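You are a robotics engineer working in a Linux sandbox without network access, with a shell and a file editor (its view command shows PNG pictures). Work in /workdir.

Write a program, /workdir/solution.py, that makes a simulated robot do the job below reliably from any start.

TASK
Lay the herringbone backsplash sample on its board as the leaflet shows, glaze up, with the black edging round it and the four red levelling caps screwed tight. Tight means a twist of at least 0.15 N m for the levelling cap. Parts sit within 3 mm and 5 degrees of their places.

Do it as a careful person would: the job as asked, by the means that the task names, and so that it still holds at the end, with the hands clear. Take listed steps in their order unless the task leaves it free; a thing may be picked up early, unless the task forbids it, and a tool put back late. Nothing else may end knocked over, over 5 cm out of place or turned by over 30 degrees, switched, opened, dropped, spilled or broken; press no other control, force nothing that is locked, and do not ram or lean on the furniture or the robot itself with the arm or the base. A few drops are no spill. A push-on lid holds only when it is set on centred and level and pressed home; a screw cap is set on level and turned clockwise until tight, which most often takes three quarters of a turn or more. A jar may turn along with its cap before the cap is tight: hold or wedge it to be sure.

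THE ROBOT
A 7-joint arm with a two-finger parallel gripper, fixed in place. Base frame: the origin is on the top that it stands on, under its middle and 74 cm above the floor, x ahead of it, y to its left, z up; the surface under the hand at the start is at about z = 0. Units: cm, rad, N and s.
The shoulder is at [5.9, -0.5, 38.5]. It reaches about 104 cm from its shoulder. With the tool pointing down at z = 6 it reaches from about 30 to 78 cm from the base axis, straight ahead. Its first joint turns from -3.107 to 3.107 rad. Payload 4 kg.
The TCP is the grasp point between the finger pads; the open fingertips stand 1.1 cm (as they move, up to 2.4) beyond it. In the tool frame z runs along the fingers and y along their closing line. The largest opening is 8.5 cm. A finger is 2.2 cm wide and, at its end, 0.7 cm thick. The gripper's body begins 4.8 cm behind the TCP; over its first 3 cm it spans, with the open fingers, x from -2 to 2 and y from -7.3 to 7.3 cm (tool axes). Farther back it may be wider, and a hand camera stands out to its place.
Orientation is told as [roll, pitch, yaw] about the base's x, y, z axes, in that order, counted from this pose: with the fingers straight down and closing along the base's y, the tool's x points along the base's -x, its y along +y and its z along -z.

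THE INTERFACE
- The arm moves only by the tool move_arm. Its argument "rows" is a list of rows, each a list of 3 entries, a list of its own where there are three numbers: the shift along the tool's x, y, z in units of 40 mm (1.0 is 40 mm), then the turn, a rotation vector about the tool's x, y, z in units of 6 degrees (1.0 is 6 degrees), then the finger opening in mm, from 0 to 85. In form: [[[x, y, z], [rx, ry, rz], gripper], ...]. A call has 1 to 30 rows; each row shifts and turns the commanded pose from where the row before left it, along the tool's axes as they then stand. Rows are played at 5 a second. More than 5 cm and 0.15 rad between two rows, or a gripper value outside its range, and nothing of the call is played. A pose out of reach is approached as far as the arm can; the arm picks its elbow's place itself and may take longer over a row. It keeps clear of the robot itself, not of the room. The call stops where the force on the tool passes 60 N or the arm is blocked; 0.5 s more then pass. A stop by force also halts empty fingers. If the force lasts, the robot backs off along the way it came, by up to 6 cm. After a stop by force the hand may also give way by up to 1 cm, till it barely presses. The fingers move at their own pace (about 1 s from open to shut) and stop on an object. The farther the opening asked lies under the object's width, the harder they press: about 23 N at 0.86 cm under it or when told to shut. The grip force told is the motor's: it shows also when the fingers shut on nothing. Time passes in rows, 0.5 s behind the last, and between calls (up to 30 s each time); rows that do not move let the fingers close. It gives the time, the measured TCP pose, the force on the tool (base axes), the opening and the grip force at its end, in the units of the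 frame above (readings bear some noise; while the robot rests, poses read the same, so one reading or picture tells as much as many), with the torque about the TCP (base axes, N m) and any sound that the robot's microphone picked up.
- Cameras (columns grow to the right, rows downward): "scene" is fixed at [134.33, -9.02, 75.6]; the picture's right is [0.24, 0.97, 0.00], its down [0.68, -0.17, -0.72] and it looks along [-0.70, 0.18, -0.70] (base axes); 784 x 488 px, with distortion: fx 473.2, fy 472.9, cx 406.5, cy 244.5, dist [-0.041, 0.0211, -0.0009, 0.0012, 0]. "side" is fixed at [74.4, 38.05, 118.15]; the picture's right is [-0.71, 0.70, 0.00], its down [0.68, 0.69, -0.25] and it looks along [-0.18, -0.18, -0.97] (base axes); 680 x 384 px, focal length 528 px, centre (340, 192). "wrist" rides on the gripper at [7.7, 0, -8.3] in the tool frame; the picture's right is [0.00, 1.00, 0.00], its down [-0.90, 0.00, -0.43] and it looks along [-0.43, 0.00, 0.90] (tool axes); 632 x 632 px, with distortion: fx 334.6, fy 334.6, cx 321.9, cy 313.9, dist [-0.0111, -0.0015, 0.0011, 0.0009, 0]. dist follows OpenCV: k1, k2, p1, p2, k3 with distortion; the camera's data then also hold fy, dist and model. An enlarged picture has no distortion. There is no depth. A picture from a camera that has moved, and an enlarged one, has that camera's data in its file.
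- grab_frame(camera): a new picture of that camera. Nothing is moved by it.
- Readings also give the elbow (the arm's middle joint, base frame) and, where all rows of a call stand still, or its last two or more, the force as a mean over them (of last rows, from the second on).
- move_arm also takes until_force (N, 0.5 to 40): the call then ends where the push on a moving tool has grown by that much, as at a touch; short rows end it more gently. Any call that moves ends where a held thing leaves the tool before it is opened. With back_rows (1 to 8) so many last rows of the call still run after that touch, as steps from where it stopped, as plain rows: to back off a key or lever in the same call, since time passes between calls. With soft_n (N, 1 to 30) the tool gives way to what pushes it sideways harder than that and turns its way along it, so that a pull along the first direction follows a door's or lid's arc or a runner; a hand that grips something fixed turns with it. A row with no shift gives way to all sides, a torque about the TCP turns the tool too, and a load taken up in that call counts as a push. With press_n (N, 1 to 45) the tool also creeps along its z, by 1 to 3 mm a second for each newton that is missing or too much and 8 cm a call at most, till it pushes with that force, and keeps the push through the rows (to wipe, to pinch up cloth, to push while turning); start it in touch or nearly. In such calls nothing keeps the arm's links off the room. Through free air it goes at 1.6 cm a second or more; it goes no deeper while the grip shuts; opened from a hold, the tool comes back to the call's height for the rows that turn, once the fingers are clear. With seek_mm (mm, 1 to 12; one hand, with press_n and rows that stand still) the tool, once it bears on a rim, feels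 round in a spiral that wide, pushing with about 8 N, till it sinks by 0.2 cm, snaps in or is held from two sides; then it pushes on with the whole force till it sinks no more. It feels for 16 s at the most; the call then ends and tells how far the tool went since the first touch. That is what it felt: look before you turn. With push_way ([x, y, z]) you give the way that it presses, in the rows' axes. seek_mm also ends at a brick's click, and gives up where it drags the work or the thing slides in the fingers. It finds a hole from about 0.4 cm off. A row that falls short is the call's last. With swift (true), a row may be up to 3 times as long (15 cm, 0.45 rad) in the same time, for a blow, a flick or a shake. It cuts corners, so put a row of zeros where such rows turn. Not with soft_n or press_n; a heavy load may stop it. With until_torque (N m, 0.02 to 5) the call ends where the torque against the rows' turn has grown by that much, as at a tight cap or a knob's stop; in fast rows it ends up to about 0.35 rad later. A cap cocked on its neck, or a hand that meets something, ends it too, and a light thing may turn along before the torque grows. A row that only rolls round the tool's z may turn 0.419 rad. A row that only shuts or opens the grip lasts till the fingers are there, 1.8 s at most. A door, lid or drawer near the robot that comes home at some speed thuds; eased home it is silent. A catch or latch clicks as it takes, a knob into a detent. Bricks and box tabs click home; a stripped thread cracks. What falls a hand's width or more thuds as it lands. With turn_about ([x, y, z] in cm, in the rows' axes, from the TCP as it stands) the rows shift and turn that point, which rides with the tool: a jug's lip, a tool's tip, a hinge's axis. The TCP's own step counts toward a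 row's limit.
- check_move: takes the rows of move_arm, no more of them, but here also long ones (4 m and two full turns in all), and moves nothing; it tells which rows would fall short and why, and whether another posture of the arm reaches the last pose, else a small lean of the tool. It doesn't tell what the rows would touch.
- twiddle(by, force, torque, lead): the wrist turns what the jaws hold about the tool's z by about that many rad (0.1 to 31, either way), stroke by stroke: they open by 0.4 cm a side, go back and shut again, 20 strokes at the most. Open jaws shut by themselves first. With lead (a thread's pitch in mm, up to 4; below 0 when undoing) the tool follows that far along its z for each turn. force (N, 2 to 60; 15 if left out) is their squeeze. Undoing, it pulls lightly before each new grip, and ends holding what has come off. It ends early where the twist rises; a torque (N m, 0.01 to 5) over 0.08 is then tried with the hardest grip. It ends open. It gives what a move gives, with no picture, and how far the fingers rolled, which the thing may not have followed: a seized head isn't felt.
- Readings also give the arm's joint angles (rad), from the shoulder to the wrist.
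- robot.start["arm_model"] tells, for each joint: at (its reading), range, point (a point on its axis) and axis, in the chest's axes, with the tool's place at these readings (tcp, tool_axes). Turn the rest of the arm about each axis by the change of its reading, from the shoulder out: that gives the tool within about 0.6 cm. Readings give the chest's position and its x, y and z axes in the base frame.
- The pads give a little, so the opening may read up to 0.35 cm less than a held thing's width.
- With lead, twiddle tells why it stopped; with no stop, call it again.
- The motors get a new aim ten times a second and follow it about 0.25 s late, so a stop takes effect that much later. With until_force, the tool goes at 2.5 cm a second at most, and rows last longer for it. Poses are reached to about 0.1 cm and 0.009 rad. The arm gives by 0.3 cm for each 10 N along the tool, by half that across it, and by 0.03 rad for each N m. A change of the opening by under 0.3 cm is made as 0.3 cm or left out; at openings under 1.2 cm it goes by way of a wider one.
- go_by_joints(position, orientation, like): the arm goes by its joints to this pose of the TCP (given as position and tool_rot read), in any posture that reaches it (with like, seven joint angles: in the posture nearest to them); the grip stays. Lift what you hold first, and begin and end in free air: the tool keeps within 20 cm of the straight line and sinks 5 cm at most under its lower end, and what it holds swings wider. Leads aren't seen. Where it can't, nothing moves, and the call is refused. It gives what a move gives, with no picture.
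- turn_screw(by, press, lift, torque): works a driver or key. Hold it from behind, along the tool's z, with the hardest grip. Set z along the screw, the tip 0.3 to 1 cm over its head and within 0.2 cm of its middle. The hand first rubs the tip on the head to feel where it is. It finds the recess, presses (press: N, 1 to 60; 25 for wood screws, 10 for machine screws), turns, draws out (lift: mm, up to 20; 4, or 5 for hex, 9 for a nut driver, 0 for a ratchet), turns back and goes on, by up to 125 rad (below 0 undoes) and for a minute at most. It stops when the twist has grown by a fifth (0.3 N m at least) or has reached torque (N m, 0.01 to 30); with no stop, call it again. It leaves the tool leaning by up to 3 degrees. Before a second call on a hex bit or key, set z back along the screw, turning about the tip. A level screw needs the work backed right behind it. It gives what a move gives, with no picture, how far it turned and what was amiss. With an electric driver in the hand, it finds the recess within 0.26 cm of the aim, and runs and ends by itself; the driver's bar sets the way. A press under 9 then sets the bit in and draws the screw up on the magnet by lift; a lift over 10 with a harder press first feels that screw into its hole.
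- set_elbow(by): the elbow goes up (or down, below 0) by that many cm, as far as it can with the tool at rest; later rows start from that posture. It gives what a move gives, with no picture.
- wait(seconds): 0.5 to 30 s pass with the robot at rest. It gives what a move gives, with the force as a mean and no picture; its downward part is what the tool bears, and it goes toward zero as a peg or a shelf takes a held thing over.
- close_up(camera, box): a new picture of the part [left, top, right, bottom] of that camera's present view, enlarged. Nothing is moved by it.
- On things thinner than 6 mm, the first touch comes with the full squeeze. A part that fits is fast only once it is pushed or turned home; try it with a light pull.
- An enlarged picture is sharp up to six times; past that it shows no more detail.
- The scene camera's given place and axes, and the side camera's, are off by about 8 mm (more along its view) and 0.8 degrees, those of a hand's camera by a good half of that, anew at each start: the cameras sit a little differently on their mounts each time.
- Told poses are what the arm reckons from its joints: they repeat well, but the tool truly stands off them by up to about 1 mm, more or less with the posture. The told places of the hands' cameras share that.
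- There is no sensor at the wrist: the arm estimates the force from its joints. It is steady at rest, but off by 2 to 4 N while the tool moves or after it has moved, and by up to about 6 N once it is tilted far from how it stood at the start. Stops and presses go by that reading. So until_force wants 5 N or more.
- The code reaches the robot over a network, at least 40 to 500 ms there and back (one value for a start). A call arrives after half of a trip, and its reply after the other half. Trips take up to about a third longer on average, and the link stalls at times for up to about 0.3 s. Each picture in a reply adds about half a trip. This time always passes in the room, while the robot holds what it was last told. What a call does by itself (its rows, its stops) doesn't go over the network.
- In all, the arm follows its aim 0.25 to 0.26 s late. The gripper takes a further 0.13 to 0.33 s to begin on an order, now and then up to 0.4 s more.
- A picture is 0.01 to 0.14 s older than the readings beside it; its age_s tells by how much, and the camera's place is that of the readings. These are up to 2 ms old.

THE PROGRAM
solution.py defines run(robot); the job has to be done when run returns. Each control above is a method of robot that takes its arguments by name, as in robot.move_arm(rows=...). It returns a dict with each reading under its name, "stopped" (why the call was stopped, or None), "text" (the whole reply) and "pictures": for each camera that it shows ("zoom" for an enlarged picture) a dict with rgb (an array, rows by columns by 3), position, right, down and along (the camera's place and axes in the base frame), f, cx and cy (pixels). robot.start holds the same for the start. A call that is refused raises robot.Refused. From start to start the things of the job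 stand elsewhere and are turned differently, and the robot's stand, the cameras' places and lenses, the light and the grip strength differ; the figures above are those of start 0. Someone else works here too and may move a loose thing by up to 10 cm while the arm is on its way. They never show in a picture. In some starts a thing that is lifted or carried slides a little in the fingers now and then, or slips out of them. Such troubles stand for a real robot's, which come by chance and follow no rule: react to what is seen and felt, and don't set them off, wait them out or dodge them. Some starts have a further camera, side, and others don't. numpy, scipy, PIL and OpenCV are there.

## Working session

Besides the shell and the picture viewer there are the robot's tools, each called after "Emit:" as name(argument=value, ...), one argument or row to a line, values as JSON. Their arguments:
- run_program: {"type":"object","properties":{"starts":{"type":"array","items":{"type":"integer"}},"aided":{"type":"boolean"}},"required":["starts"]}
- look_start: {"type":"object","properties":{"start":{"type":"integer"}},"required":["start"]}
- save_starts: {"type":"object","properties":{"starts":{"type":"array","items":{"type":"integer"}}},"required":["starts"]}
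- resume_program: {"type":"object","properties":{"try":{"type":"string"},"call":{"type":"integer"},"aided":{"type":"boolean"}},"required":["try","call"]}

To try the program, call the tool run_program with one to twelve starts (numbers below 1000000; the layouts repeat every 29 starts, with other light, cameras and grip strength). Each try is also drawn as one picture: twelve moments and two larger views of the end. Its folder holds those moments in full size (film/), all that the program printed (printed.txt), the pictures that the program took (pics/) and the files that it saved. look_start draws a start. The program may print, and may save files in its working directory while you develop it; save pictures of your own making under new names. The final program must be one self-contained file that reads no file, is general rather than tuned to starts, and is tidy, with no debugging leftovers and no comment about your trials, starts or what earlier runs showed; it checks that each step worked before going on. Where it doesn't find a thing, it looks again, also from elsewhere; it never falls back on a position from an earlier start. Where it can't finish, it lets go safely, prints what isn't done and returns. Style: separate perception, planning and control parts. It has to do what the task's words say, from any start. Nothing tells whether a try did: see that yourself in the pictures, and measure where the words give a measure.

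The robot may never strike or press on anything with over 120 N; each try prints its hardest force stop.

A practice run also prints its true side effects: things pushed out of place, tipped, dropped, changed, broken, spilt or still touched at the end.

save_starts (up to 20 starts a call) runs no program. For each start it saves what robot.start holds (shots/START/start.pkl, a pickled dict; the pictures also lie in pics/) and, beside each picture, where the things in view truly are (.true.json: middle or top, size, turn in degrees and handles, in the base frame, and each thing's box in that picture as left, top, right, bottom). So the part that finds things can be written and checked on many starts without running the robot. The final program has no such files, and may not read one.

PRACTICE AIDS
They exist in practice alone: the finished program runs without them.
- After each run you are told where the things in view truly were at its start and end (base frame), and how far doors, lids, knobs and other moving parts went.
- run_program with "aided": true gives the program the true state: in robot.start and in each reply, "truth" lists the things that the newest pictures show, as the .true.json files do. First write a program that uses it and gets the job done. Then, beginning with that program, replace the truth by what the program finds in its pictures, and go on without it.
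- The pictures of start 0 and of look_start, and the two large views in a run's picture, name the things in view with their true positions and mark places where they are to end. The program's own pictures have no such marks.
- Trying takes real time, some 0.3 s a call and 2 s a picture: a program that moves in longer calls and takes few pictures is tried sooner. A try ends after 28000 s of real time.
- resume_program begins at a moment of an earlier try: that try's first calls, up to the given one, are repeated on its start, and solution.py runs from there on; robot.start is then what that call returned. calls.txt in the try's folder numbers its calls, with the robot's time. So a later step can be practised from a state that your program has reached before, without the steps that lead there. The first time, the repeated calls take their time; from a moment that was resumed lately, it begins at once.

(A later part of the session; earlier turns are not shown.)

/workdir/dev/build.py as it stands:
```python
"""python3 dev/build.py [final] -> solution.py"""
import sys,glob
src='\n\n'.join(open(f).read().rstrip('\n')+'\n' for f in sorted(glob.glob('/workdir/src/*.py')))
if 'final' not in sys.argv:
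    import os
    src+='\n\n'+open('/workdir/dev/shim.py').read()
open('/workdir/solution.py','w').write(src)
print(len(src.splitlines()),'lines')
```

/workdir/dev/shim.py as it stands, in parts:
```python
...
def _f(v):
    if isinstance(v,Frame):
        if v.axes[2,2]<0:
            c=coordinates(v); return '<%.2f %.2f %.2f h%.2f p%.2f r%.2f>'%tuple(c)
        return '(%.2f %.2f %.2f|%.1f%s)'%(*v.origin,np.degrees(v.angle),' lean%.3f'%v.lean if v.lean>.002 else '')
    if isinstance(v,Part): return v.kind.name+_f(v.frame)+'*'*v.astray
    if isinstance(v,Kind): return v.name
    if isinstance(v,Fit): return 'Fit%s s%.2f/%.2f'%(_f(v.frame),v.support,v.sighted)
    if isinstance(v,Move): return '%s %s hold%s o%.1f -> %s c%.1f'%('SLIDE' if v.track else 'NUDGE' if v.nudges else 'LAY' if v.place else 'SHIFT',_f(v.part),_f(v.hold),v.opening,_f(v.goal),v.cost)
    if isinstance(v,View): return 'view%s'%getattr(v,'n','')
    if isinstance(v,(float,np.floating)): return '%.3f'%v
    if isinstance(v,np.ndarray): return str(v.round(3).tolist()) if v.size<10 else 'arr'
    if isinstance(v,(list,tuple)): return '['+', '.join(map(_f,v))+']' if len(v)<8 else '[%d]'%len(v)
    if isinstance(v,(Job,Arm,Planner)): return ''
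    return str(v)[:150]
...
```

```bash
cd /workdir && sed -i "s/'\*'\*v.astray/'*'*int(v.astray)/" dev/shim.py && cat dev/shim.py && python3 dev/build.py && cat src/e_job.py
```

```text
# ---- dev shim
import time as _t, os as _os, pickle as _pk, sys as _sys
_log=open('log.txt','w'); _n=[0]; _depth=[0]; _truth=[None]
def _f(v):
    if isinstance(v,Frame):
        if v.axes[2,2]<0:
            c=coordinates(v); return '<%.2f %.2f %.2f h%.2f p%.2f r%.2f>'%tuple(c)
        return '(%.2f %.2f %.2f|%.1f%s)'%(*v.origin,np.degrees(v.angle),' lean%.3f'%v.lean if v.lean>.002 else '')
    if isinstance(v,Part): return v.kind.name+_f(v.frame)+'*'*int(v.astray)
    if isinstance(v,Kind): return v.name
    if isinstance(v,Fit): return 'Fit%s s%.2f/%.2f'%(_f(v.frame),v.support,v.sighted)
    if isinstance(v,Move): return '%s %s hold%s o%.1f -> %s c%.1f'%('SLIDE' if v.track else 'NUDGE' if v.nudges else 'LAY' if v.place else 'SHIFT',_f(v.part),_f(v.hold),v.opening,_f(v.goal),v.cost)
    if isinstance(v,View): return 'view%s'%getattr(v,'n','')
    if isinstance(v,(float,np.floating)): return '%.3f'%v
    if isinstance(v,np.ndarray): return str(v.round(3).tolist()) if v.size<10 else 'arr'
    if isinstance(v,(list,tuple)): return '['+', '.join(map(_f,v))+']' if len(v)<8 else '[%d]'%len(v)
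    if isinstance(v,(Job,Arm,Planner)): return ''
    return str(v)[:150]
def _say(*a): print(' '*_depth[0]+' '.join(a),file=_log,flush=True)
def _wrap(owner,name,args=True,enter=True,only=None):
    g=globals(); fn=g[name] if owner is None else getattr(owner,name)
    def w(*a,**k):
        if only and _sys._getframe(1).f_code.co_name not in only: return fn(*a,**k)
        txt=name+' '+(' '.join(map(_f,a)) if args else '')
        if enter: _say('>',txt)
        _depth[0]+=1; t=_t.process_time()
        try: r=fn(*a,**k)
        except Hindered as e:
            _depth[0]-=1; _say('!',name,str(e)[:200]); raise
        except Exception as e:
            import traceback; _depth[0]-=1; _say('!',name,'EXC',repr(e)[:200]); print(traceback.format_exc(),file=_texts,flush=True); raise
        _depth[0]-=1; t=_t.process_time()-t
        if r is not None or not enter: _say('=',name if enter else txt,'->',_f(r),'[%.1fs]'%t if t>1 else '')
        return r
    if owner is None: g[name]=w
    else: setattr(owner,name,w)
_do0=Arm._do
def _do(self,control,**k):
    _n[0]+=1; r=_do0(self,control,**k)
    if 'truth' in r and r.get('pictures'):
        tr=r['truth']; tr=tr['things'] if isinstance(tr,dict) else tr
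        near=[t for t in tr if np.linalg.norm(np.array(t['centre'][:2])-self.pose.origin[:2])<9]
        _say('  truth',*['%s %s y%s t%s;'%(t['name'],t['centre'],t['yaw'],t.get('tilt')) for t in near])
    if control=='close_up': _say('#%d zoom'%_n[0],str(k['box'])); return r
    if control=='grab_frame': _say('#%d pic %s w%.2f'%(_n[0],k['camera'],self.width))
    else: _say('#%d'%_n[0],control[:5],'t%.0f'%r['time'],_f(self.pose),'F%s'%r['contact_force'],'M%.2f w%.2f'%(r['moment'][2],r['gripper_width']),'q3 %.2f q7 %.2f'%(r['joint angles'][2],r['joint angles'][6]),(r.get('stopped') or '')[:110],str(r.get('sound') or r.get('sounds') or ''))
    if control!='grab_frame' and (control!='move_arm' or r.get('stopped')): print('#%d'%_n[0],r['text'],file=_texts,flush=True)
    return r
Arm._do=_do; _texts=open('texts.txt','w')
_look0=Arm.look
def _look(self):
    v=_look0(self); v.n=_n[0]; return v
Arm.look=_look
for _m in [m for m in vars(Job) if m[0]!='_' and m not in ('travel','look_at','look_at_part','look','look_at_board','without_load','lift','over_goal','act','work','attempt','undone','high_pose')]: _wrap(Job,_m,args=_m not in ('take_stock','calibrate'))
_wrap(None,'fit_held',enter=False); _wrap(Planner,'next_move',args=False,enter=False); _wrap(Arm,'twist',enter=False)
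for _m in ('find_board','find_leaflet','calibrate','find_stray','board_is_at'): _wrap(None,_m,args=False,enter=False)
_jobs=[m for m in vars(Job) if m!='update']+['board_is_at','is_in_place']
_wrap(None,'is_in_place',enter=False)
for _m in ('fit_part','fit_board','fit_resting'): _wrap(None,_m,enter=False,only=_jobs)
_er=edging_roll
def edging_roll(views,part):
    _pk.dump(dict(views=[{k:(vars(x) if isinstance(x,Frame) else x.astype(np.uint8) if k=='rgb' else x) for k,x in vars(v).items()} for v in views],frame=vars(part.frame),length=part.kind.length),open('roll%d.pkl'%_n[0],'wb'))
    return _er(views,part)
_ts=Job.take_stock
def _take(self,views):
    _ts(self,views)
    for p in self.scene.loose: _say('   ',_f(p),'%.2f'%p.score)
    _pk.dump(dict(board=vars(self.scene.board),leaflet=vars(self.scene.leaflet),loose=[(p.kind.name,vars(p.frame)) for p in self.scene.loose],error=self.arm.camera_error,views=[v.n for v in views]),open('stock%d.pkl'%_n[0],'wb'))
Job.take_stock=_take
_up=Job.update
def _update(self,view):
    before={p:(p.kind,p.frame) for p in self.scene.loose}; _up(self,view)
    for p in self.scene.loose:
        if p not in before: _say('   new',_f(p),'%.2f'%p.score)
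        elif np.linalg.norm(p.frame.origin-before[p][1].origin)>.3 or p.kind is not before[p][0]: _say('   moved',_f(before[p][1]),_f(p))
    for p in before:
        if p not in self.scene.loose: _say('   gone',_f(p))
Job.update=_update
if _os.path.exists('/workdir/dev/extra.py'): exec(open('/workdir/dev/extra.py').read())
2415 lines
# ======================================================================================================
# The job
# ======================================================================================================

SURVEY_HEIGHT = 42.0
SURVEY = ((-65, 38, 0.2), (-40, 50, 0.5), (-20, 38, 0.2), (0, 50, 0.5), (15, 38, 0.2), (35, 50, 0.5),
          (50, 38, 0.2), (65, 50, 0.5), (75, 38, 0.2))  # azimuth in degrees, radius, pitch
OVERVIEW_DISTANCE = 30.0
ATTEMPTS = 24  # for one place; a look and a move count one each
SEATED = (-0.3, 0.18)  # how far the top of a part that sits in its place may be felt below or above its height


class Job:
    """Does the leaflet's steps: for each part it looks, plans, acts and checks."""

    def __init__(self, robot):
        self.arm, self.linkage = Arm(robot), Linkage(robot.start)
        self.scene = self.planner = None
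        self.sweep_shifts = itertools.cycle((0, 8, 16))  # degrees, so that each sweep looks from elsewhere
        self.load = None  # the kind of the part in the hand, and its frame in the tool's
        self.rim_error = None  # from the board's frame to the one that its rim gives in the overview

    # ---------------------------------------------------------------------------------- getting about

    def lift(self):
        """Goes straight up till the fingers, and what they hold, are above all parts."""
        arm = self.arm
        lowest = min(lowest_finger(arm.aim, 0), lowest_finger(arm.aim, arm.width))
        if self.load:
            kind, frame = self.load
            lowest = heights(kind, arm.aim * frame).min()
        missing = self.scene.travel_height() - lowest
        if missing > 0.3:
            arm.move(raised(arm.aim, missing), stride=1.2)

    def travel(self, goal):
        self.lift()
        way = self.planner.route(self.arm.aim, goal, self.arm.width, self.load)
        if way is None:
            raise Hindered("no free way was found")
        self.arm.move(*way, stride=3.0 if self.load else 4.5)

    def high_pose(self, azimuth, radius, pitch):
        """A pose above all things, with the hand leaning outward."""
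        point = self.linkage.shoulder * [1, 1, 0] + radius * direction(azimuth) + SURVEY_HEIGHT * UP
        return hand_pose(point, azimuth, pitch)

    def straighten(self):
        """Goes up, and there takes the usual posture by the joints."""
        x, y, _, heading, pitch, _ = coordinates(self.arm.aim)
        azimuth = np.arctan2(y, x)
        pose = self.high_pose(np.clip(azimuth, -1.2, 1.2), 50, 0.5)
        with suppress(Hindered):
            self.travel(hand_pose(pose.origin, heading - azimuth + np.clip(azimuth, -1.2, 1.2), min(pitch, 0.5)))
        if self.arm.aim.origin[2] < SURVEY_HEIGHT - 8:
            self.arm.move(raised(self.arm.aim, SURVEY_HEIGHT - 8 - self.arm.aim.origin[2]))
        self.arm.swing(pose, self.linkage.posture(pose))

    def look(self):
        return self.arm.look().without(stand_corners(self.scene.leaflet))

    def look_at(self, point, distance, near):
        pose = self.planner.viewpoint(point, distance, near, self.arm.mount)
        if pose is None:
            raise Hindered("no viewpoint was found")
        if self.arm.is_contorted and not self.load:
            self.straighten()
        self.travel(pose)
        self.arm.raise_elbow()
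        if self.load:
            return self.without_load(self.look())
        self.arm.set_fingers(WIDEST)
        return self.look()

    def look_at_part(self, part, near, stretch=1.0):
        return self.look_at(part.frame(UP * part.kind.height), stretch * max(20, 1.2 * part.kind.length), near)

    def look_at_board(self, distance=OVERVIEW_DISTANCE, turn=0.0):
        middle = self.scene.board([*RIM_MIDDLE, 0])
        return self.look_at(middle, distance, hand_pose(middle, np.arctan2(middle[1], middle[0]) + turn))

    def without_load(self, view):
        kind, frame = self.load
        return view.without((view.tool * frame)(part_corners(kind, 0.5)))

    # ---------------------------------------------------------------------------------- finding things

    def sweep(self, shift):
        """Wrist views from high up, near and far in turn, all round the arm's front."""
        arm, views = self.arm, []
        poses = [self.high_pose(np.radians(degrees - shift), radius, pitch) for degrees, radius, pitch in SURVEY]
        if self.scene is None:
            arm.move(raised(arm.aim, SURVEY_HEIGHT - arm.aim.origin[2]))
        for pose in poses[::-1] if arm.aim.origin[1] > 0 else poses:
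            try:
                if self.scene:
                    self.travel(pose)
                    arm.set_fingers(WIDEST)
                else:
                    arm.swing(pose, self.linkage.posture(pose))
            except Hindered:
                continue
            views.append(arm.look())
        return views

    def survey(self):
        """Finds the board and the leaflet, calibrates the wrist camera on the board, and finds the parts."""
        views = []
        for _ in range(3):
            views += self.sweep(next(self.sweep_shifts))
            room = self.arm.look_from_room()
            board = find_board(views) or find_board([room])
            leaflet = board and find_leaflet([*views, room], board)
            if leaflet:
                break
        else:
            raise Hindered("the board and its leaflet were not found")
        self.scene = Scene(board, leaflet)
        self.planner = Planner(self.linkage, self.scene)
        self.calibrate(views)
        self.scene.leaflet = find_leaflet(views, self.scene.board) or leaflet
        self.take_stock(views)

    def calibrate(self, far_views):
        arm, scene = self.arm, self.scene
        for more in (0, 3, 6):
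            views = [self.look_at_board(distance + more, turn) for distance, turn in ((19, -1.3), (24, 1.3))]
            views.append(self.look_at_board())
            scene.board = find_board(views[2:]) or scene.board
            error, board, agreeing = calibrate(views + far_views, scene.board)
            if agreeing < 90:
                error, board, agreeing = calibrate(views, scene.board)
            if agreeing >= 50:
                arm.camera_error, scene.board = error, board
                for view in views + far_views:
                    view.camera = view.told.nudged(error)
                self.rim_error = board.inverse() * fit_board(views[2], board, 0.2).frame
                return
        raise Hindered("the spacers on the board could not be made out")

    def take_stock(self, views):
        scene = self.scene
        views = [view.without(stand_corners(scene.leaflet)) for view in views]
        strays = [replace(part, failures=0) for part in scene.loose if part.astray]
        found = [part for part in find_parts(views, scene.board)
                 if not any(stray.kind is part.kind and overlaps(stray, part) for stray in strays)]
        found = strays + sorted(found, key=lambda part: -part.score)
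        scene.loose = [part for index, part in enumerate(found)
                       if sum(other.kind is part.kind for other in found[:index]) < scene.wanted(part.kind)
                       or part.score > 1.7]
        scene.table = Table(views, scene.board, scene.leaflet, scene.loose)

    def search(self, kind, *spots):
        """Looks over the whole table anew; if a part still lacks, it may lie at one of the spots or on the board."""
        scene = self.scene
        self.take_stock(self.sweep(next(self.sweep_shifts)))
        for spot in (*spots, *scene.board([(-8, 1, BED), (8, 1, BED)])):
            if scene.lacks(kind):
                scene.loose.append(Part(kind, Frame.level(*spot), astray=True))
                self.trace(scene.loose[-1], self.arm.aim)

    def follow_board(self):
        """Measures the board anew, as it may have been shifted. Gives the view of it."""
        scene = self.scene
        for stretch in (1.0, 1.6, 1.0, 2.0, 1.0):
            view = self.look_at_board(stretch * OVERVIEW_DISTANCE)
            fit = fit_board(view, scene.board, 0.5)
            if fit.support > 0.7 and stretch == 1:
                scene.move_board(fit_board(view, fit.frame, 0.2).frame * self.rim_error.inverse())
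                return view
            scene.move_board(find_board([view], scene.board) or scene.board)
        raise Hindered("the board was lost from sight")

    def measure(self, part, near):
        """Measures a loose part from close by, and its neighbours. Tells whether it was found."""
        part.score, (_, _, _, heading, pitch, _) = 0.0, coordinates(near)
        for stretch, turn in ((1.0, 0), (1.2, 1.0), (1.8, -0.5)):
            self.update(self.look_at_part(part, hand_pose(near.origin, heading + turn, pitch), stretch))
            if part.score or part not in self.scene.loose:
                return part in self.scene.loose
        self.scene.loose.remove(part)
        return False

    def update(self, view):
        """Brings the parts on the table in line with a view."""
        scene = self.scene
        for part in [part for part in scene.loose if not part.astray]:
            fit = fit_resting(view, part.kind, part.frame, 1.0)
            fit = fit_resting(view, part.kind, fit.frame, 0.2)
            if (fit.sighted > 0.75 and fit.support > 0.55
                    and (part.kind.shape != "edging" or is_edging(view, part.kind, fit.frame))):
                part.frame, part.score = fit.frame, fit.support
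                if part.kind.colour == "white" and tile_colour(view, part.kind, part.frame) == "green":
                    part.kind = GREEN if part.kind is WHITE else GREEN_HALF
            elif fit.sighted > 0.9:
                part.score = 0.0
        shapes = {place.kind.shape for place in PLACES if scene.lacks(place.kind)}
        for part in find_parts([view], scene.board, sorted(shapes)):
            there = [known for known in scene.loose if overlaps(part, known)]
            if not any(known.score for known in there):
                scene.loose = [known for known in scene.loose if known not in there] + [part]

    def trace(self, part, near):
        """Looks from two sides for a part that has gone astray. Tells whether it was found."""
        scene, heading = self.scene, coordinates(near)[3]
        known = [other for other in (*scene.loose, *scene.laid.values()) if other is not part]
        for stretch, turns in ((1.2, (0, 1.2)), (1.6, (-1.2, 0.6))):
            views = [self.look_at_part(part, hand_pose(near.origin, heading + turn), stretch) for turn in turns]
            frame = find_stray(views, part.kind, part.frame.origin, known, scene.board)
            if frame:
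                part.frame = settled(part.kind, frame)
                on_table = part.frame.origin[2] == 0
                if part.kind.shape == "edging":
                    part.roll = self.measure_roll(part) if on_table else None
                if on_table and not part.is_toppled:
                    part.astray = False
                    self.update(views[-1])
                return part in scene.loose
        scene.loose.remove(part)
        return False

    def measure_roll(self, edging):
        """Looks along an edging at each of its ends."""
        views, half = [], edging.kind.length / 2
        for sign, turn in ((-1, 0), (1, np.pi)):
            inward = edging.frame([sign * (half - 9), 0, 0])
            self.look_at(inward, 19, hand_pose(inward, edging.frame.angle + turn))
            views.append(self.arm.look_closely(edging.frame([sign * half, 0, 1])))
        return edging_roll(views, edging)

    # ------------------------------------------------------------------------------------ moving parts

    def slide(self, move):
        """Drags a tile over the table with the fingertips on its glaze."""
        arm, first = self.arm, move.track[0]
        self.travel(raised(first, self.scene.travel_height() - move.part.kind.height))
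        arm.set_fingers(move.opening)
        if not arm.feel(raised(first, -1.5)) or abs(arm.pose.origin[2] - first.origin[2]) > 0.6:
            raise Hindered("the fingers did not come down on the tile")
        sag = arm.aim.origin[2] - first.origin[2]
        move.part.frame = move.goal
        arm.drag(*(raised(pose, sag) for pose in move.track[1:]))

    def pick(self, move):
        arm, part, pose = self.arm, move.part, move.first_pose
        self.travel(self.scene.above(pose, part))
        arm.set_fingers(move.opening)
        arm.feel(pose)
        if arm.pose.origin[2] > pose.origin[2] + 0.2:
            raise Hindered("the fingers met something beside the part")
        along, _, deeper = pose.local(arm.aim.origin)
        if self.scene.is_on_stud(part):
            arm.unscrew(part)
        else:
            arm.grip(part)
        rolled = feels_rolled(part, move.hold, arm.width)
        if rolled or not arm.holds(part):
            part.astray |= rolled
            arm.set_fingers(move.opening)
            raise Hindered("the part did not lie between the fingers as it should")
        self.scene.loose.remove(part)
        self.load = part.kind, squared(move.hold).nudged([along, 0, deeper, 0, 0, 0]).inverse()

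    def carry(self, move):
        """Takes a part to its goal. If that fails, the part is put back, or noted where it fell."""
        self.pick(move)
        try:
            self.hover(move)
            self.set_down(move)
        except TROUBLES:
            self.put_back(move.part)
            raise
        part = Part(move.part.kind, move.goal, astray=move.part.astray and not move.place)
        if move.place:
            self.check(part, move.place)
        else:
            self.scene.loose.append(part)

    def over_goal(self, move, underside):
        """The tool's pose with the held part's underside that high over its goal, and a little off the studs."""
        pose = move.goal * self.load[1].inverse()
        dodge = self.scene.board.axes @ away_from_studs(move.place) if move.place else np.zeros(3)
        rise = underside - heights(move.part.kind, move.goal).min()
        return Frame(pose.axes, pose.origin + 0.3 * dodge + rise * UP)

    def hover(self, move):
        """Brings the part over its goal, and sees how it lies in the hand and whether the board is still there."""
        scene, kind = self.scene, move.part.kind
        for looked_for_board in (False, True):
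            self.travel(self.over_goal(move, scene.travel_height()))
            if not self.arm.holds(move.part):
                raise Hindered("the part slipped out")
            if not move.place:
                return
            view = self.look()
            if kind.shape != "edging":
                self.load = kind, view.tool.inverse() * fit_held(view, kind, view.tool * self.load[1])
            if looked_for_board or board_is_at(self.without_load(view), scene.board):
                return
            goal_on_board = scene.board.inverse() * move.goal
            self.follow_board()
            move.goal = scene.board * goal_on_board

    def set_down(self, move):
        arm, kind = self.arm, move.part.kind
        pose = release_pose(move, self.load[1].inverse())
        arm.move(self.over_goal(move, self.scene.travel_height() - 0.3))
        if not move.place:
            arm.feel(raised(pose, 0.5), raised(pose, -0.25 if is_askew(move.hold) else 0.05), stride=0.35)
        elif kind is CAP:
            arm.feel(pose, stride=0.25)
            if arm.holds(move.part) and arm.pose.origin[2] > pose.origin[2] + 1.1:
                arm.seek()
        else:
            arm.feel(self.over_goal(move, 3.5), raised(pose, 0.6), pose, stride=0.35)
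        if not arm.holds(move.part):
            raise Hindered("the part slipped out")
        if arm.pose.origin[2] > pose.origin[2] + (1.1 if kind is CAP else 0.7):
            raise Hindered("the part met something above its goal")
        self.load = None
        if move.place and kind is CAP:
            if not arm.screw_tight():
                raise Hindered("the cap did not come tight")
        elif is_askew(move.hold):  # the lower finger draws back from under the edging's raised side
            arm.set_fingers(arm.width + 0.5)
            arm.move(Frame.level(*arm.aim.axes[:2, 2] * -2.5, 0.3) * arm.aim, stride=0.4)
        else:
            arm.set_fingers(move.part.grip_width + (1.4 if kind is CAP else 0.8))

    def put_back(self, part):
        """Sets a held part down where it came from, or else right here; it has to be looked for afterward."""
        arm = self.arm
        frame = self.load[1] if self.load else part.frame
        if self.load and arm.holds(part):
            pose = part.frame * frame.inverse()
            with suppress(Hindered):
                self.travel(self.scene.above(pose, part))
            arm.feel(raised(arm.aim, pose.origin[2] - arm.aim.origin[2]))
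        x, y, _ = (arm.pose * frame).origin if self.load else arm.pose.origin
        self.load = None
        self.scene.loose.append(Part(part.kind, Frame.level(x, y, BED), astray=True))
        arm.set_fingers(max(arm.width, part.grip_width) + 0.8)

    # ---------------------------------------------------------------------------------------- checking

    def touch(self, part, place, along=0.0):
        """Sets the fingertips on a part. Gives how far its top stands above where it should be."""
        arm, opening = self.arm, 2.4 if part.kind.shape == "tile" else 0.0
        top = place_frame(self.scene.board, place).origin[2] + part.kind.height
        point = part.frame([along * part.kind.length, 0, 0]) * [1, 1, 0] + top * UP
        pose = self.planner.touching(point, part.frame.angle, opening, arm.aim)
        if pose is None:
            raise Hindered("the part could not be touched")
        self.travel(raised(pose, max(self.scene.travel_height(), top + 1.5) - top))
        arm.set_fingers(opening)
        arm.feel(raised(pose, 1.0), raised(pose, -0.7), stride=0.3)
        return arm.pose.origin[2] - pose.origin[2]

    def check(self, part, place):
        """Feels whether a part sits in its place. An edging that rests on the rim is nudged into its slot."""
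        scene, high = self.scene, None
        scene.laid[place] = part
        try:
            for nudges_left in (3, 2, 1, 0):
                spots = (-0.33, 0.33) if part.kind.shape == "edging" else (0.0,)
                rises = [self.touch(part, place, along) for along in spots]
                if SEATED[0] < min(rises) and max(rises) < SEATED[1]:
                    return
                if part.kind.shape != "edging" or min(rises) < SEATED[0] or max(rises) > 1.8 or not nudges_left:
                    raise Hindered("the part does not sit in its place")
                high = spots[np.argmax([rise - 0.1 * (spot == high) for spot, rise in zip(spots, rises)])]
                steps = edging_nudges(-np.sign(high) * part.frame.axes[:, 0], towards(scene.board, part.frame))
                self.nudge(part, place, steps, high)
        except Hindered:
            scene.loose.append(replace(scene.laid.pop(place), astray=True))
            raise

    def nudge(self, part, place, steps, along=0.0):
        """Presses on a part and drags it step by step till it sinks into its place."""
        arm, rise = self.arm, self.touch(part, place, along)
        level = arm.pose.origin[2] - rise
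        for step in steps if rise > SEATED[1] else ():
            arm.drag(step * arm.aim)
            if arm.pose.origin[2] < level + SEATED[1]:
                break
        self.follow_board()

    def inspect(self):
        """Looks over the laid parts; one that is in doubt is looked at closely, and taken up again if it is amiss."""
        scene, view = self.scene, self.follow_board()
        clamped = any(place.kind is CAP for place in scene.laid)
        for place, part in list(scene.laid.items()):
            if clamped and part.kind.shape == "tile":
                continue
            if not is_in_place(view, part) and not is_in_place(self.look_at_part(part, self.arm.aim), part):
                with suppress(Hindered):
                    self.check(part, place)

    # --------------------------------------------------------------------------------------- the steps

    def act(self, move):
        if move.track:
            self.slide(move)
        elif move.nudges:
            self.nudge(move.part, move.place, move.nudges)
            self.scene.loose.remove(move.part)
            self.check(Part(move.part.kind, place_frame(self.scene.board, move.place)), move.place)
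        else:
            self.carry(move)

    def attempt(self, move):
        """Acts, and keeps count of failures: a part that resists twice may not lie as it seems to."""
        try:
            self.act(move)
            move.part.failures = 0
        except Hindered:
            move.part.failures += 1
            move.part.astray |= move.part.failures > 1
            raise

    def lay(self, place):
        """Brings a part to the place. Each part is measured right before it is moved."""
        scene, measured, trouble = self.scene, [], "no part was found for it"
        for _ in range(ATTEMPTS):
            try:
                stray = next((part for part in scene.loose if part.astray and part not in measured), None)
                move = None if stray else self.planner.next_move(place)
                if stray:
                    if self.trace(stray, self.arm.aim):
                        measured.append(stray)
                    else:
                        self.search(stray.kind, stray.frame.origin)
                elif move is None:
                    measured = []
                    self.search(place.kind)
                elif move.part not in measured:
                    measured += [move.part] * self.measure(move.part, move.first_pose)
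                else:
                    measured = []
                    self.attempt(move)
            except TROUBLES as hindrance:
                trouble = str(hindrance)
            if place in scene.laid:
                return
        raise Hindered(f"{place}: {trouble}")

    def work(self):
        """Lays the parts step by step, and looks the board over after each step and after each cap."""
        stages = [*LEAFLET_STEPS[:-1], *((place,) for place in LEAFLET_STEPS[-1])]
        for count in range(1, len(stages) + 1):
            due = list(itertools.chain(*stages[:count]))
            for _ in range(3):
                for place in due:
                    if place not in self.scene.laid:
                        self.lay(place)
                self.inspect()
                if all(place in self.scene.laid for place in due):
                    break
            else:
                raise Hindered("the parts did not stay in their places")

    def withdraw(self):
        """Takes the open hand up and away from the work."""
        if self.scene:
            with suppress(*TROUBLES):
                self.arm.set_fingers(self.arm.width + 0.8)
                self.lift()
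                self.look_at_board()

    def undone(self):
        return [place for place in PLACES if self.scene is None or place not in self.scene.laid]


def run(robot):
    job = Job(robot)
    try:
        job.survey()
        job.work()
    except TROUBLES as trouble:
        print(f"Stopped: {trouble}")
    job.withdraw()
    for place in job.undone():
        print(f"Not done: {place}")
```

```bash
cd /workdir && grep -E "measure_roll ->|FAKED|left the tool|^ *!|next_move|find_stray|touch ->" runs/029_start2914/log.txt | cut -c1-220; tail -20 runs/029_start2914/log.txt | cut -c1-220
```

```text
  = find_stray  -> (27.98 44.02 -0.00|40.5) 
  = measure_roll -> -1.571 
  FAKED roll flip
 = next_move  -> SHIFT short edging(27.98 44.02 0.00|40.5)* hold<0.00 -0.83 3.05 h0.00 p-0.00 r0.35> o3.1 -> (27.75 44.29 0.61|40.5 lean1.050) c50.3 
  = find_stray  -> (27.30 44.81 -0.00|40.8) 
  = measure_roll -> -2.855 
 = next_move  -> SHIFT short edging(27.30 44.81 0.00|40.8)* hold<0.00 0.83 3.05 h0.00 p-0.00 r-0.35> o3.1 -> (27.53 44.54 0.61|40.8 lean1.050) c50.3 
  ! pick the part did not lie between the fingers as it should
 ! carry the part did not lie between the fingers as it should
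  = find_stray  -> (27.91 44.24 0.00|41.1) 
  = measure_roll -> -2.094 
 = next_move  -> SHIFT short edging(27.91 44.24 0.00|41.1)* hold<1.50 0.83 3.05 h-0.00 p-0.00 r-0.35> o3.1 -> (28.14 43.98 0.61|41.1 lean1.050) c52.5 
  = find_stray  -> (28.13 44.09 0.00|40.8) 
  = measure_roll -> -2.094 
 = next_move  -> SHIFT short edging(28.13 44.09 0.00|40.8)* hold<0.00 0.83 3.05 h0.00 p-0.00 r-0.35> o3.1 -> (28.36 43.82 0.61|40.8 lean1.050) c50.3 
  = find_stray  -> (21.50 49.13 0.09|35.2 lean0.006) 
  = measure_roll -> 0.000 
 = next_move  -> None [5.8s]
 = next_move  -> LAY short edging(28.57 43.60 -0.00|41.2) hold<0.00 0.00 2.77 h0.00 p-0.00 r0.00> o2.8 -> (62.33 7.71 1.60|42.3) c0.9 
 = next_move  -> LAY short edging(28.54 43.56 -0.00|41.7) hold<0.00 0.00 2.77 h0.00 p-0.00 r0.00> o2.8 -> (62.33 7.71 1.60|42.3) c0.9 
  ! pick the part did not lie between the fingers as it should
 ! carry the part did not lie between the fingers as it should
! lay EXC TypeError("can't multiply sequence by non-int of type 'numpy.bool'")
  > update  view151
  #152 move_ t868 <28.26 45.31 22.63 h1.72 p0.00 r-0.00> F[-0.1, 0.3, -0.7] M-0.13 w8.52 q3 -0.62 q7 0.22  
  #153 set_e t870 <28.26 45.29 22.59 h1.72 p0.00 r-0.00> F[0.5, 0.9, -0.4] M-0.08 w8.52 q3 -0.36 q7 0.39  
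  #154 pic wrist w8.52
  > update  view154
  #155 move_ t873 <34.65 44.96 37.48 h0.22 p0.00 r0.00> F[-0.2, -0.4, -1.3] M-0.12 w8.52 q3 -0.01 q7 -0.79  
  #156 pic wrist w8.52
  > update  view156
 = measure -> True 
 = next_move  -> LAY short edging(28.54 43.56 -0.00|41.7) hold<0.00 0.00 2.77 h0.00 p-0.00 r0.00> o2.8 -> (62.33 7.71 1.60|42.3) c0.9 
 > carry  LAY short edging(28.54 43.56 -0.00|41.7) hold<0.00 0.00 2.77 h0.00 p-0.00 r0.00> o2.8 -> (62.33 7.71 1.60|42.3) c0.9
  > pick  LAY short edging(28.54 43.56 -0.00|41.7) hold<0.00 0.00 2.77 h0.00 p-0.00 r0.00> o2.8 -> (62.33 7.71 1.60|42.3) c0.9
   #157 move_ t876 <28.43 43.46 7.88 h0.73 p-0.01 r-0.00> F[0.8, 0.5, 0.9] M-0.08 w8.52 q3 -0.11 q7 -0.48  
   #158 move_ t878 <28.43 43.42 7.91 h0.73 p-0.01 r-0.00> F[0.7, 0.1, 0.5] M-0.09 w2.83 q3 -0.11 q7 -0.48  
   #159 move_ t881 <28.42 43.46 2.80 h0.73 p-0.01 r-0.00> F[1.0, 0.6, -0.1] M-0.02 w2.83 q3 -0.09 q7 -0.49  
   #160 move_ t882 <28.43 43.45 2.83 h0.73 p-0.01 r-0.00> F[0.5, 0.4, -0.3] M-0.02 w1.49 q3 -0.09 q7 -0.49  
   #161 move_ t884 <28.43 43.45 2.82 h0.73 p-0.01 r-0.00> F[1.2, 0.1, -0.7] M0.03 w2.81 q3 -0.09 q7 -0.49  
  ! pick the part did not lie between the fingers as it should
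 ! carry the part did not lie between the fingers as it should
! lay EXC TypeError("can't multiply sequence by non-int of type 'numpy.bool'")
```

```bash
cd /workdir && grep -vE "^ *#" runs/029_start2914/log.txt | cut -c1-200 | head -150
```

```text
> sweep  0
= sweep -> [9] 
> take_stock 
    levelling cap(53.31 42.29 -0.00|0.0) 6.00
    levelling cap(48.39 49.46 -0.00|0.0) 5.00
    levelling cap(43.12 55.02 -0.00|0.0) 5.00
    levelling cap(14.53 21.07 -0.00|0.0) 4.00
    short edging(21.56 49.21 -0.00|35.0) 3.00
    short edging(28.05 44.06 -0.00|40.6) 2.65
> lay  short edging at (-14.4, 0.2) on the board
 > trace  short edging(28.02 44.07 1.60|40.7)* <22.04 -34.37 41.90 h-1.14 p0.20 r0.01>
  = find_stray  -> (27.98 44.02 -0.00|40.5) 
  > measure_roll  short edging(27.98 44.02 0.00|40.5)*
  = measure_roll -> -1.571 
  FAKED roll flip
 = trace -> True 
 = next_move  -> SHIFT short edging(27.98 44.02 0.00|40.5)* hold<0.00 -0.83 3.05 h0.00 p-0.00 r0.35> o3.1 -> (27.75 44.29 0.61|40.5 lean1.050) c50.3 
 > carry  SHIFT short edging(27.98 44.02 0.00|40.5)* hold<0.00 -0.83 3.05 h0.00 p-0.00 r0.35> o3.1 -> (27.75 44.29 0.61|40.5 lean1.050) c50.3
  > pick  SHIFT short edging(27.98 44.02 0.00|40.5)* hold<0.00 -0.83 3.05 h0.00 p-0.00 r0.35> o3.1 -> (27.75 44.29 0.61|40.5 lean1.050) c50.3
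  > hover  SHIFT short edging(27.98 44.02 0.00|40.5)* hold<0.00 -0.83 3.05 h0.00 p-0.00 r0.35> o3.1 -> (27.75 44.29 0.61|40.5 lean1.050) c50.3
  > set_down  SHIFT short edging(27.98 44.02 0.00|40.5)* hold<0.00 -0.83 3.05 h0.00 p-0.00 r0.35> o3.1 -> (27.75 44.29 0.61|40.5 lean1.050) c50.3
 > trace  short edging(27.75 44.29 0.61|40.5 lean1.050)* <25.26 47.21 2.89 h0.71 p-0.00 r-0.70>
  = find_stray  -> (27.30 44.81 -0.00|40.8) 
  > measure_roll  short edging(27.30 44.81 0.00|40.8)*
  = measure_roll -> -2.855 
 = trace -> True 
 = next_move  -> SHIFT short edging(27.30 44.81 0.00|40.8)* hold<0.00 0.83 3.05 h0.00 p-0.00 r-0.35> o3.1 -> (27.53 44.54 0.61|40.8 lean1.050) c50.3 
 > carry  SHIFT short edging(27.30 44.81 0.00|40.8)* hold<0.00 0.83 3.05 h0.00 p-0.00 r-0.35> o3.1 -> (27.53 44.54 0.61|40.8 lean1.050) c50.3
  > pick  SHIFT short edging(27.30 44.81 0.00|40.8)* hold<0.00 0.83 3.05 h0.00 p-0.00 r-0.35> o3.1 -> (27.53 44.54 0.61|40.8 lean1.050) c50.3
  ! pick the part did not lie between the fingers as it should
 ! carry the part did not lie between the fingers as it should
 > trace  short edging(27.30 44.81 0.00|40.8)* <26.76 45.43 3.05 h0.71 p0.00 r-0.35>
  = find_stray  -> (27.91 44.24 0.00|41.1) 
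  > measure_roll  short edging(27.91 44.24 0.00|41.1)*
  = measure_roll -> -2.094 
 = trace -> True 
 = next_move  -> SHIFT short edging(27.91 44.24 0.00|41.1)* hold<1.50 0.83 3.05 h-0.00 p-0.00 r-0.35> o3.1 -> (28.14 43.98 0.61|41.1 lean1.050) c52.5 
 > carry  SHIFT short edging(27.91 44.24 0.00|41.1)* hold<1.50 0.83 3.05 h-0.00 p-0.00 r-0.35> o3.1 -> (28.14 43.98 0.61|41.1 lean1.050) c52.5
  > pick  SHIFT short edging(27.91 44.24 0.00|41.1)* hold<1.50 0.83 3.05 h-0.00 p-0.00 r-0.35> o3.1 -> (28.14 43.98 0.61|41.1 lean1.050) c52.5
  > hover  SHIFT short edging(27.91 44.24 0.00|41.1)* hold<1.50 0.83 3.05 h-0.00 p-0.00 r-0.35> o3.1 -> (28.14 43.98 0.61|41.1 lean1.050) c52.5
  > set_down  SHIFT short edging(27.91 44.24 0.00|41.1)* hold<1.50 0.83 3.05 h-0.00 p-0.00 r-0.35> o3.1 -> (28.14 43.98 0.61|41.1 lean1.050) c52.5
 > trace  short edging(28.14 43.98 0.61|41.1 lean1.050)* <31.77 42.08 3.12 h0.72 p-0.00 r0.70>
  = find_stray  -> (28.13 44.09 0.00|40.8) 
  > measure_roll  short edging(28.13 44.09 0.00|40.8)*
  = measure_roll -> -2.094 
 = trace -> True 
 = next_move  -> SHIFT short edging(28.13 44.09 0.00|40.8)* hold<0.00 0.83 3.05 h0.00 p-0.00 r-0.35> o3.1 -> (28.36 43.82 0.61|40.8 lean1.050) c50.3 
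 > carry  SHIFT short edging(28.13 44.09 0.00|40.8)* hold<0.00 0.83 3.05 h0.00 p-0.00 r-0.35> o3.1 -> (28.36 43.82 0.61|40.8 lean1.050) c50.3
  > pick  SHIFT short edging(28.13 44.09 0.00|40.8)* hold<0.00 0.83 3.05 h0.00 p-0.00 r-0.35> o3.1 -> (28.36 43.82 0.61|40.8 lean1.050) c50.3
  > hover  SHIFT short edging(28.13 44.09 0.00|40.8)* hold<0.00 0.83 3.05 h0.00 p-0.00 r-0.35> o3.1 -> (28.36 43.82 0.61|40.8 lean1.050) c50.3
  > set_down  SHIFT short edging(28.13 44.09 0.00|40.8)* hold<0.00 0.83 3.05 h0.00 p-0.00 r-0.35> o3.1 -> (28.36 43.82 0.61|40.8 lean1.050) c50.3
 > trace  short edging(28.36 43.82 0.61|40.8 lean1.050)* <30.87 40.91 2.89 h0.71 p-0.00 r0.70>
  = find_stray  -> (21.50 49.13 0.09|35.2 lean0.006) 
  > measure_roll  short edging(21.50 49.13 0.00|35.2)*
  = measure_roll -> 0.000 
  > update  view121
 = trace -> True [1.0s]
 = next_move  -> None [5.8s]
 > search  short edging
  > sweep  0
  = sweep -> [9] 
  > take_stock 
      levelling cap(53.30 42.33 -0.00|0.0) 6.00
      levelling cap(48.38 49.48 -0.00|0.0) 5.00
      levelling cap(43.11 55.06 -0.00|0.0) 5.00
      levelling cap(14.54 21.08 -0.00|0.0) 4.00
      short edging(21.53 49.19 -0.00|35.1) 2.95
      short edging(28.57 43.60 -0.00|41.2) 2.70
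 = next_move  -> LAY short edging(28.57 43.60 -0.00|41.2) hold<0.00 0.00 2.77 h0.00 p-0.00 r0.00> o2.8 -> (62.33 7.71 1.60|42.3) c0.9 
 > measure  short edging(28.57 43.60 -0.00|41.2) <28.57 43.60 2.77 h0.72 p-0.00 r0.00>
  > update  view151
  > update  view154
  > update  view156
 = measure -> True 
 = next_move  -> LAY short edging(28.54 43.56 -0.00|41.7) hold<0.00 0.00 2.77 h0.00 p-0.00 r0.00> o2.8 -> (62.33 7.71 1.60|42.3) c0.9 
 > carry  LAY short edging(28.54 43.56 -0.00|41.7) hold<0.00 0.00 2.77 h0.00 p-0.00 r0.00> o2.8 -> (62.33 7.71 1.60|42.3) c0.9
  > pick  LAY short edging(28.54 43.56 -0.00|41.7) hold<0.00 0.00 2.77 h0.00 p-0.00 r0.00> o2.8 -> (62.33 7.71 1.60|42.3) c0.9
  ! pick the part did not lie between the fingers as it should
 ! carry the part did not lie between the fingers as it should
! lay EXC TypeError("can't multiply sequence by non-int of type 'numpy.bool'")
```

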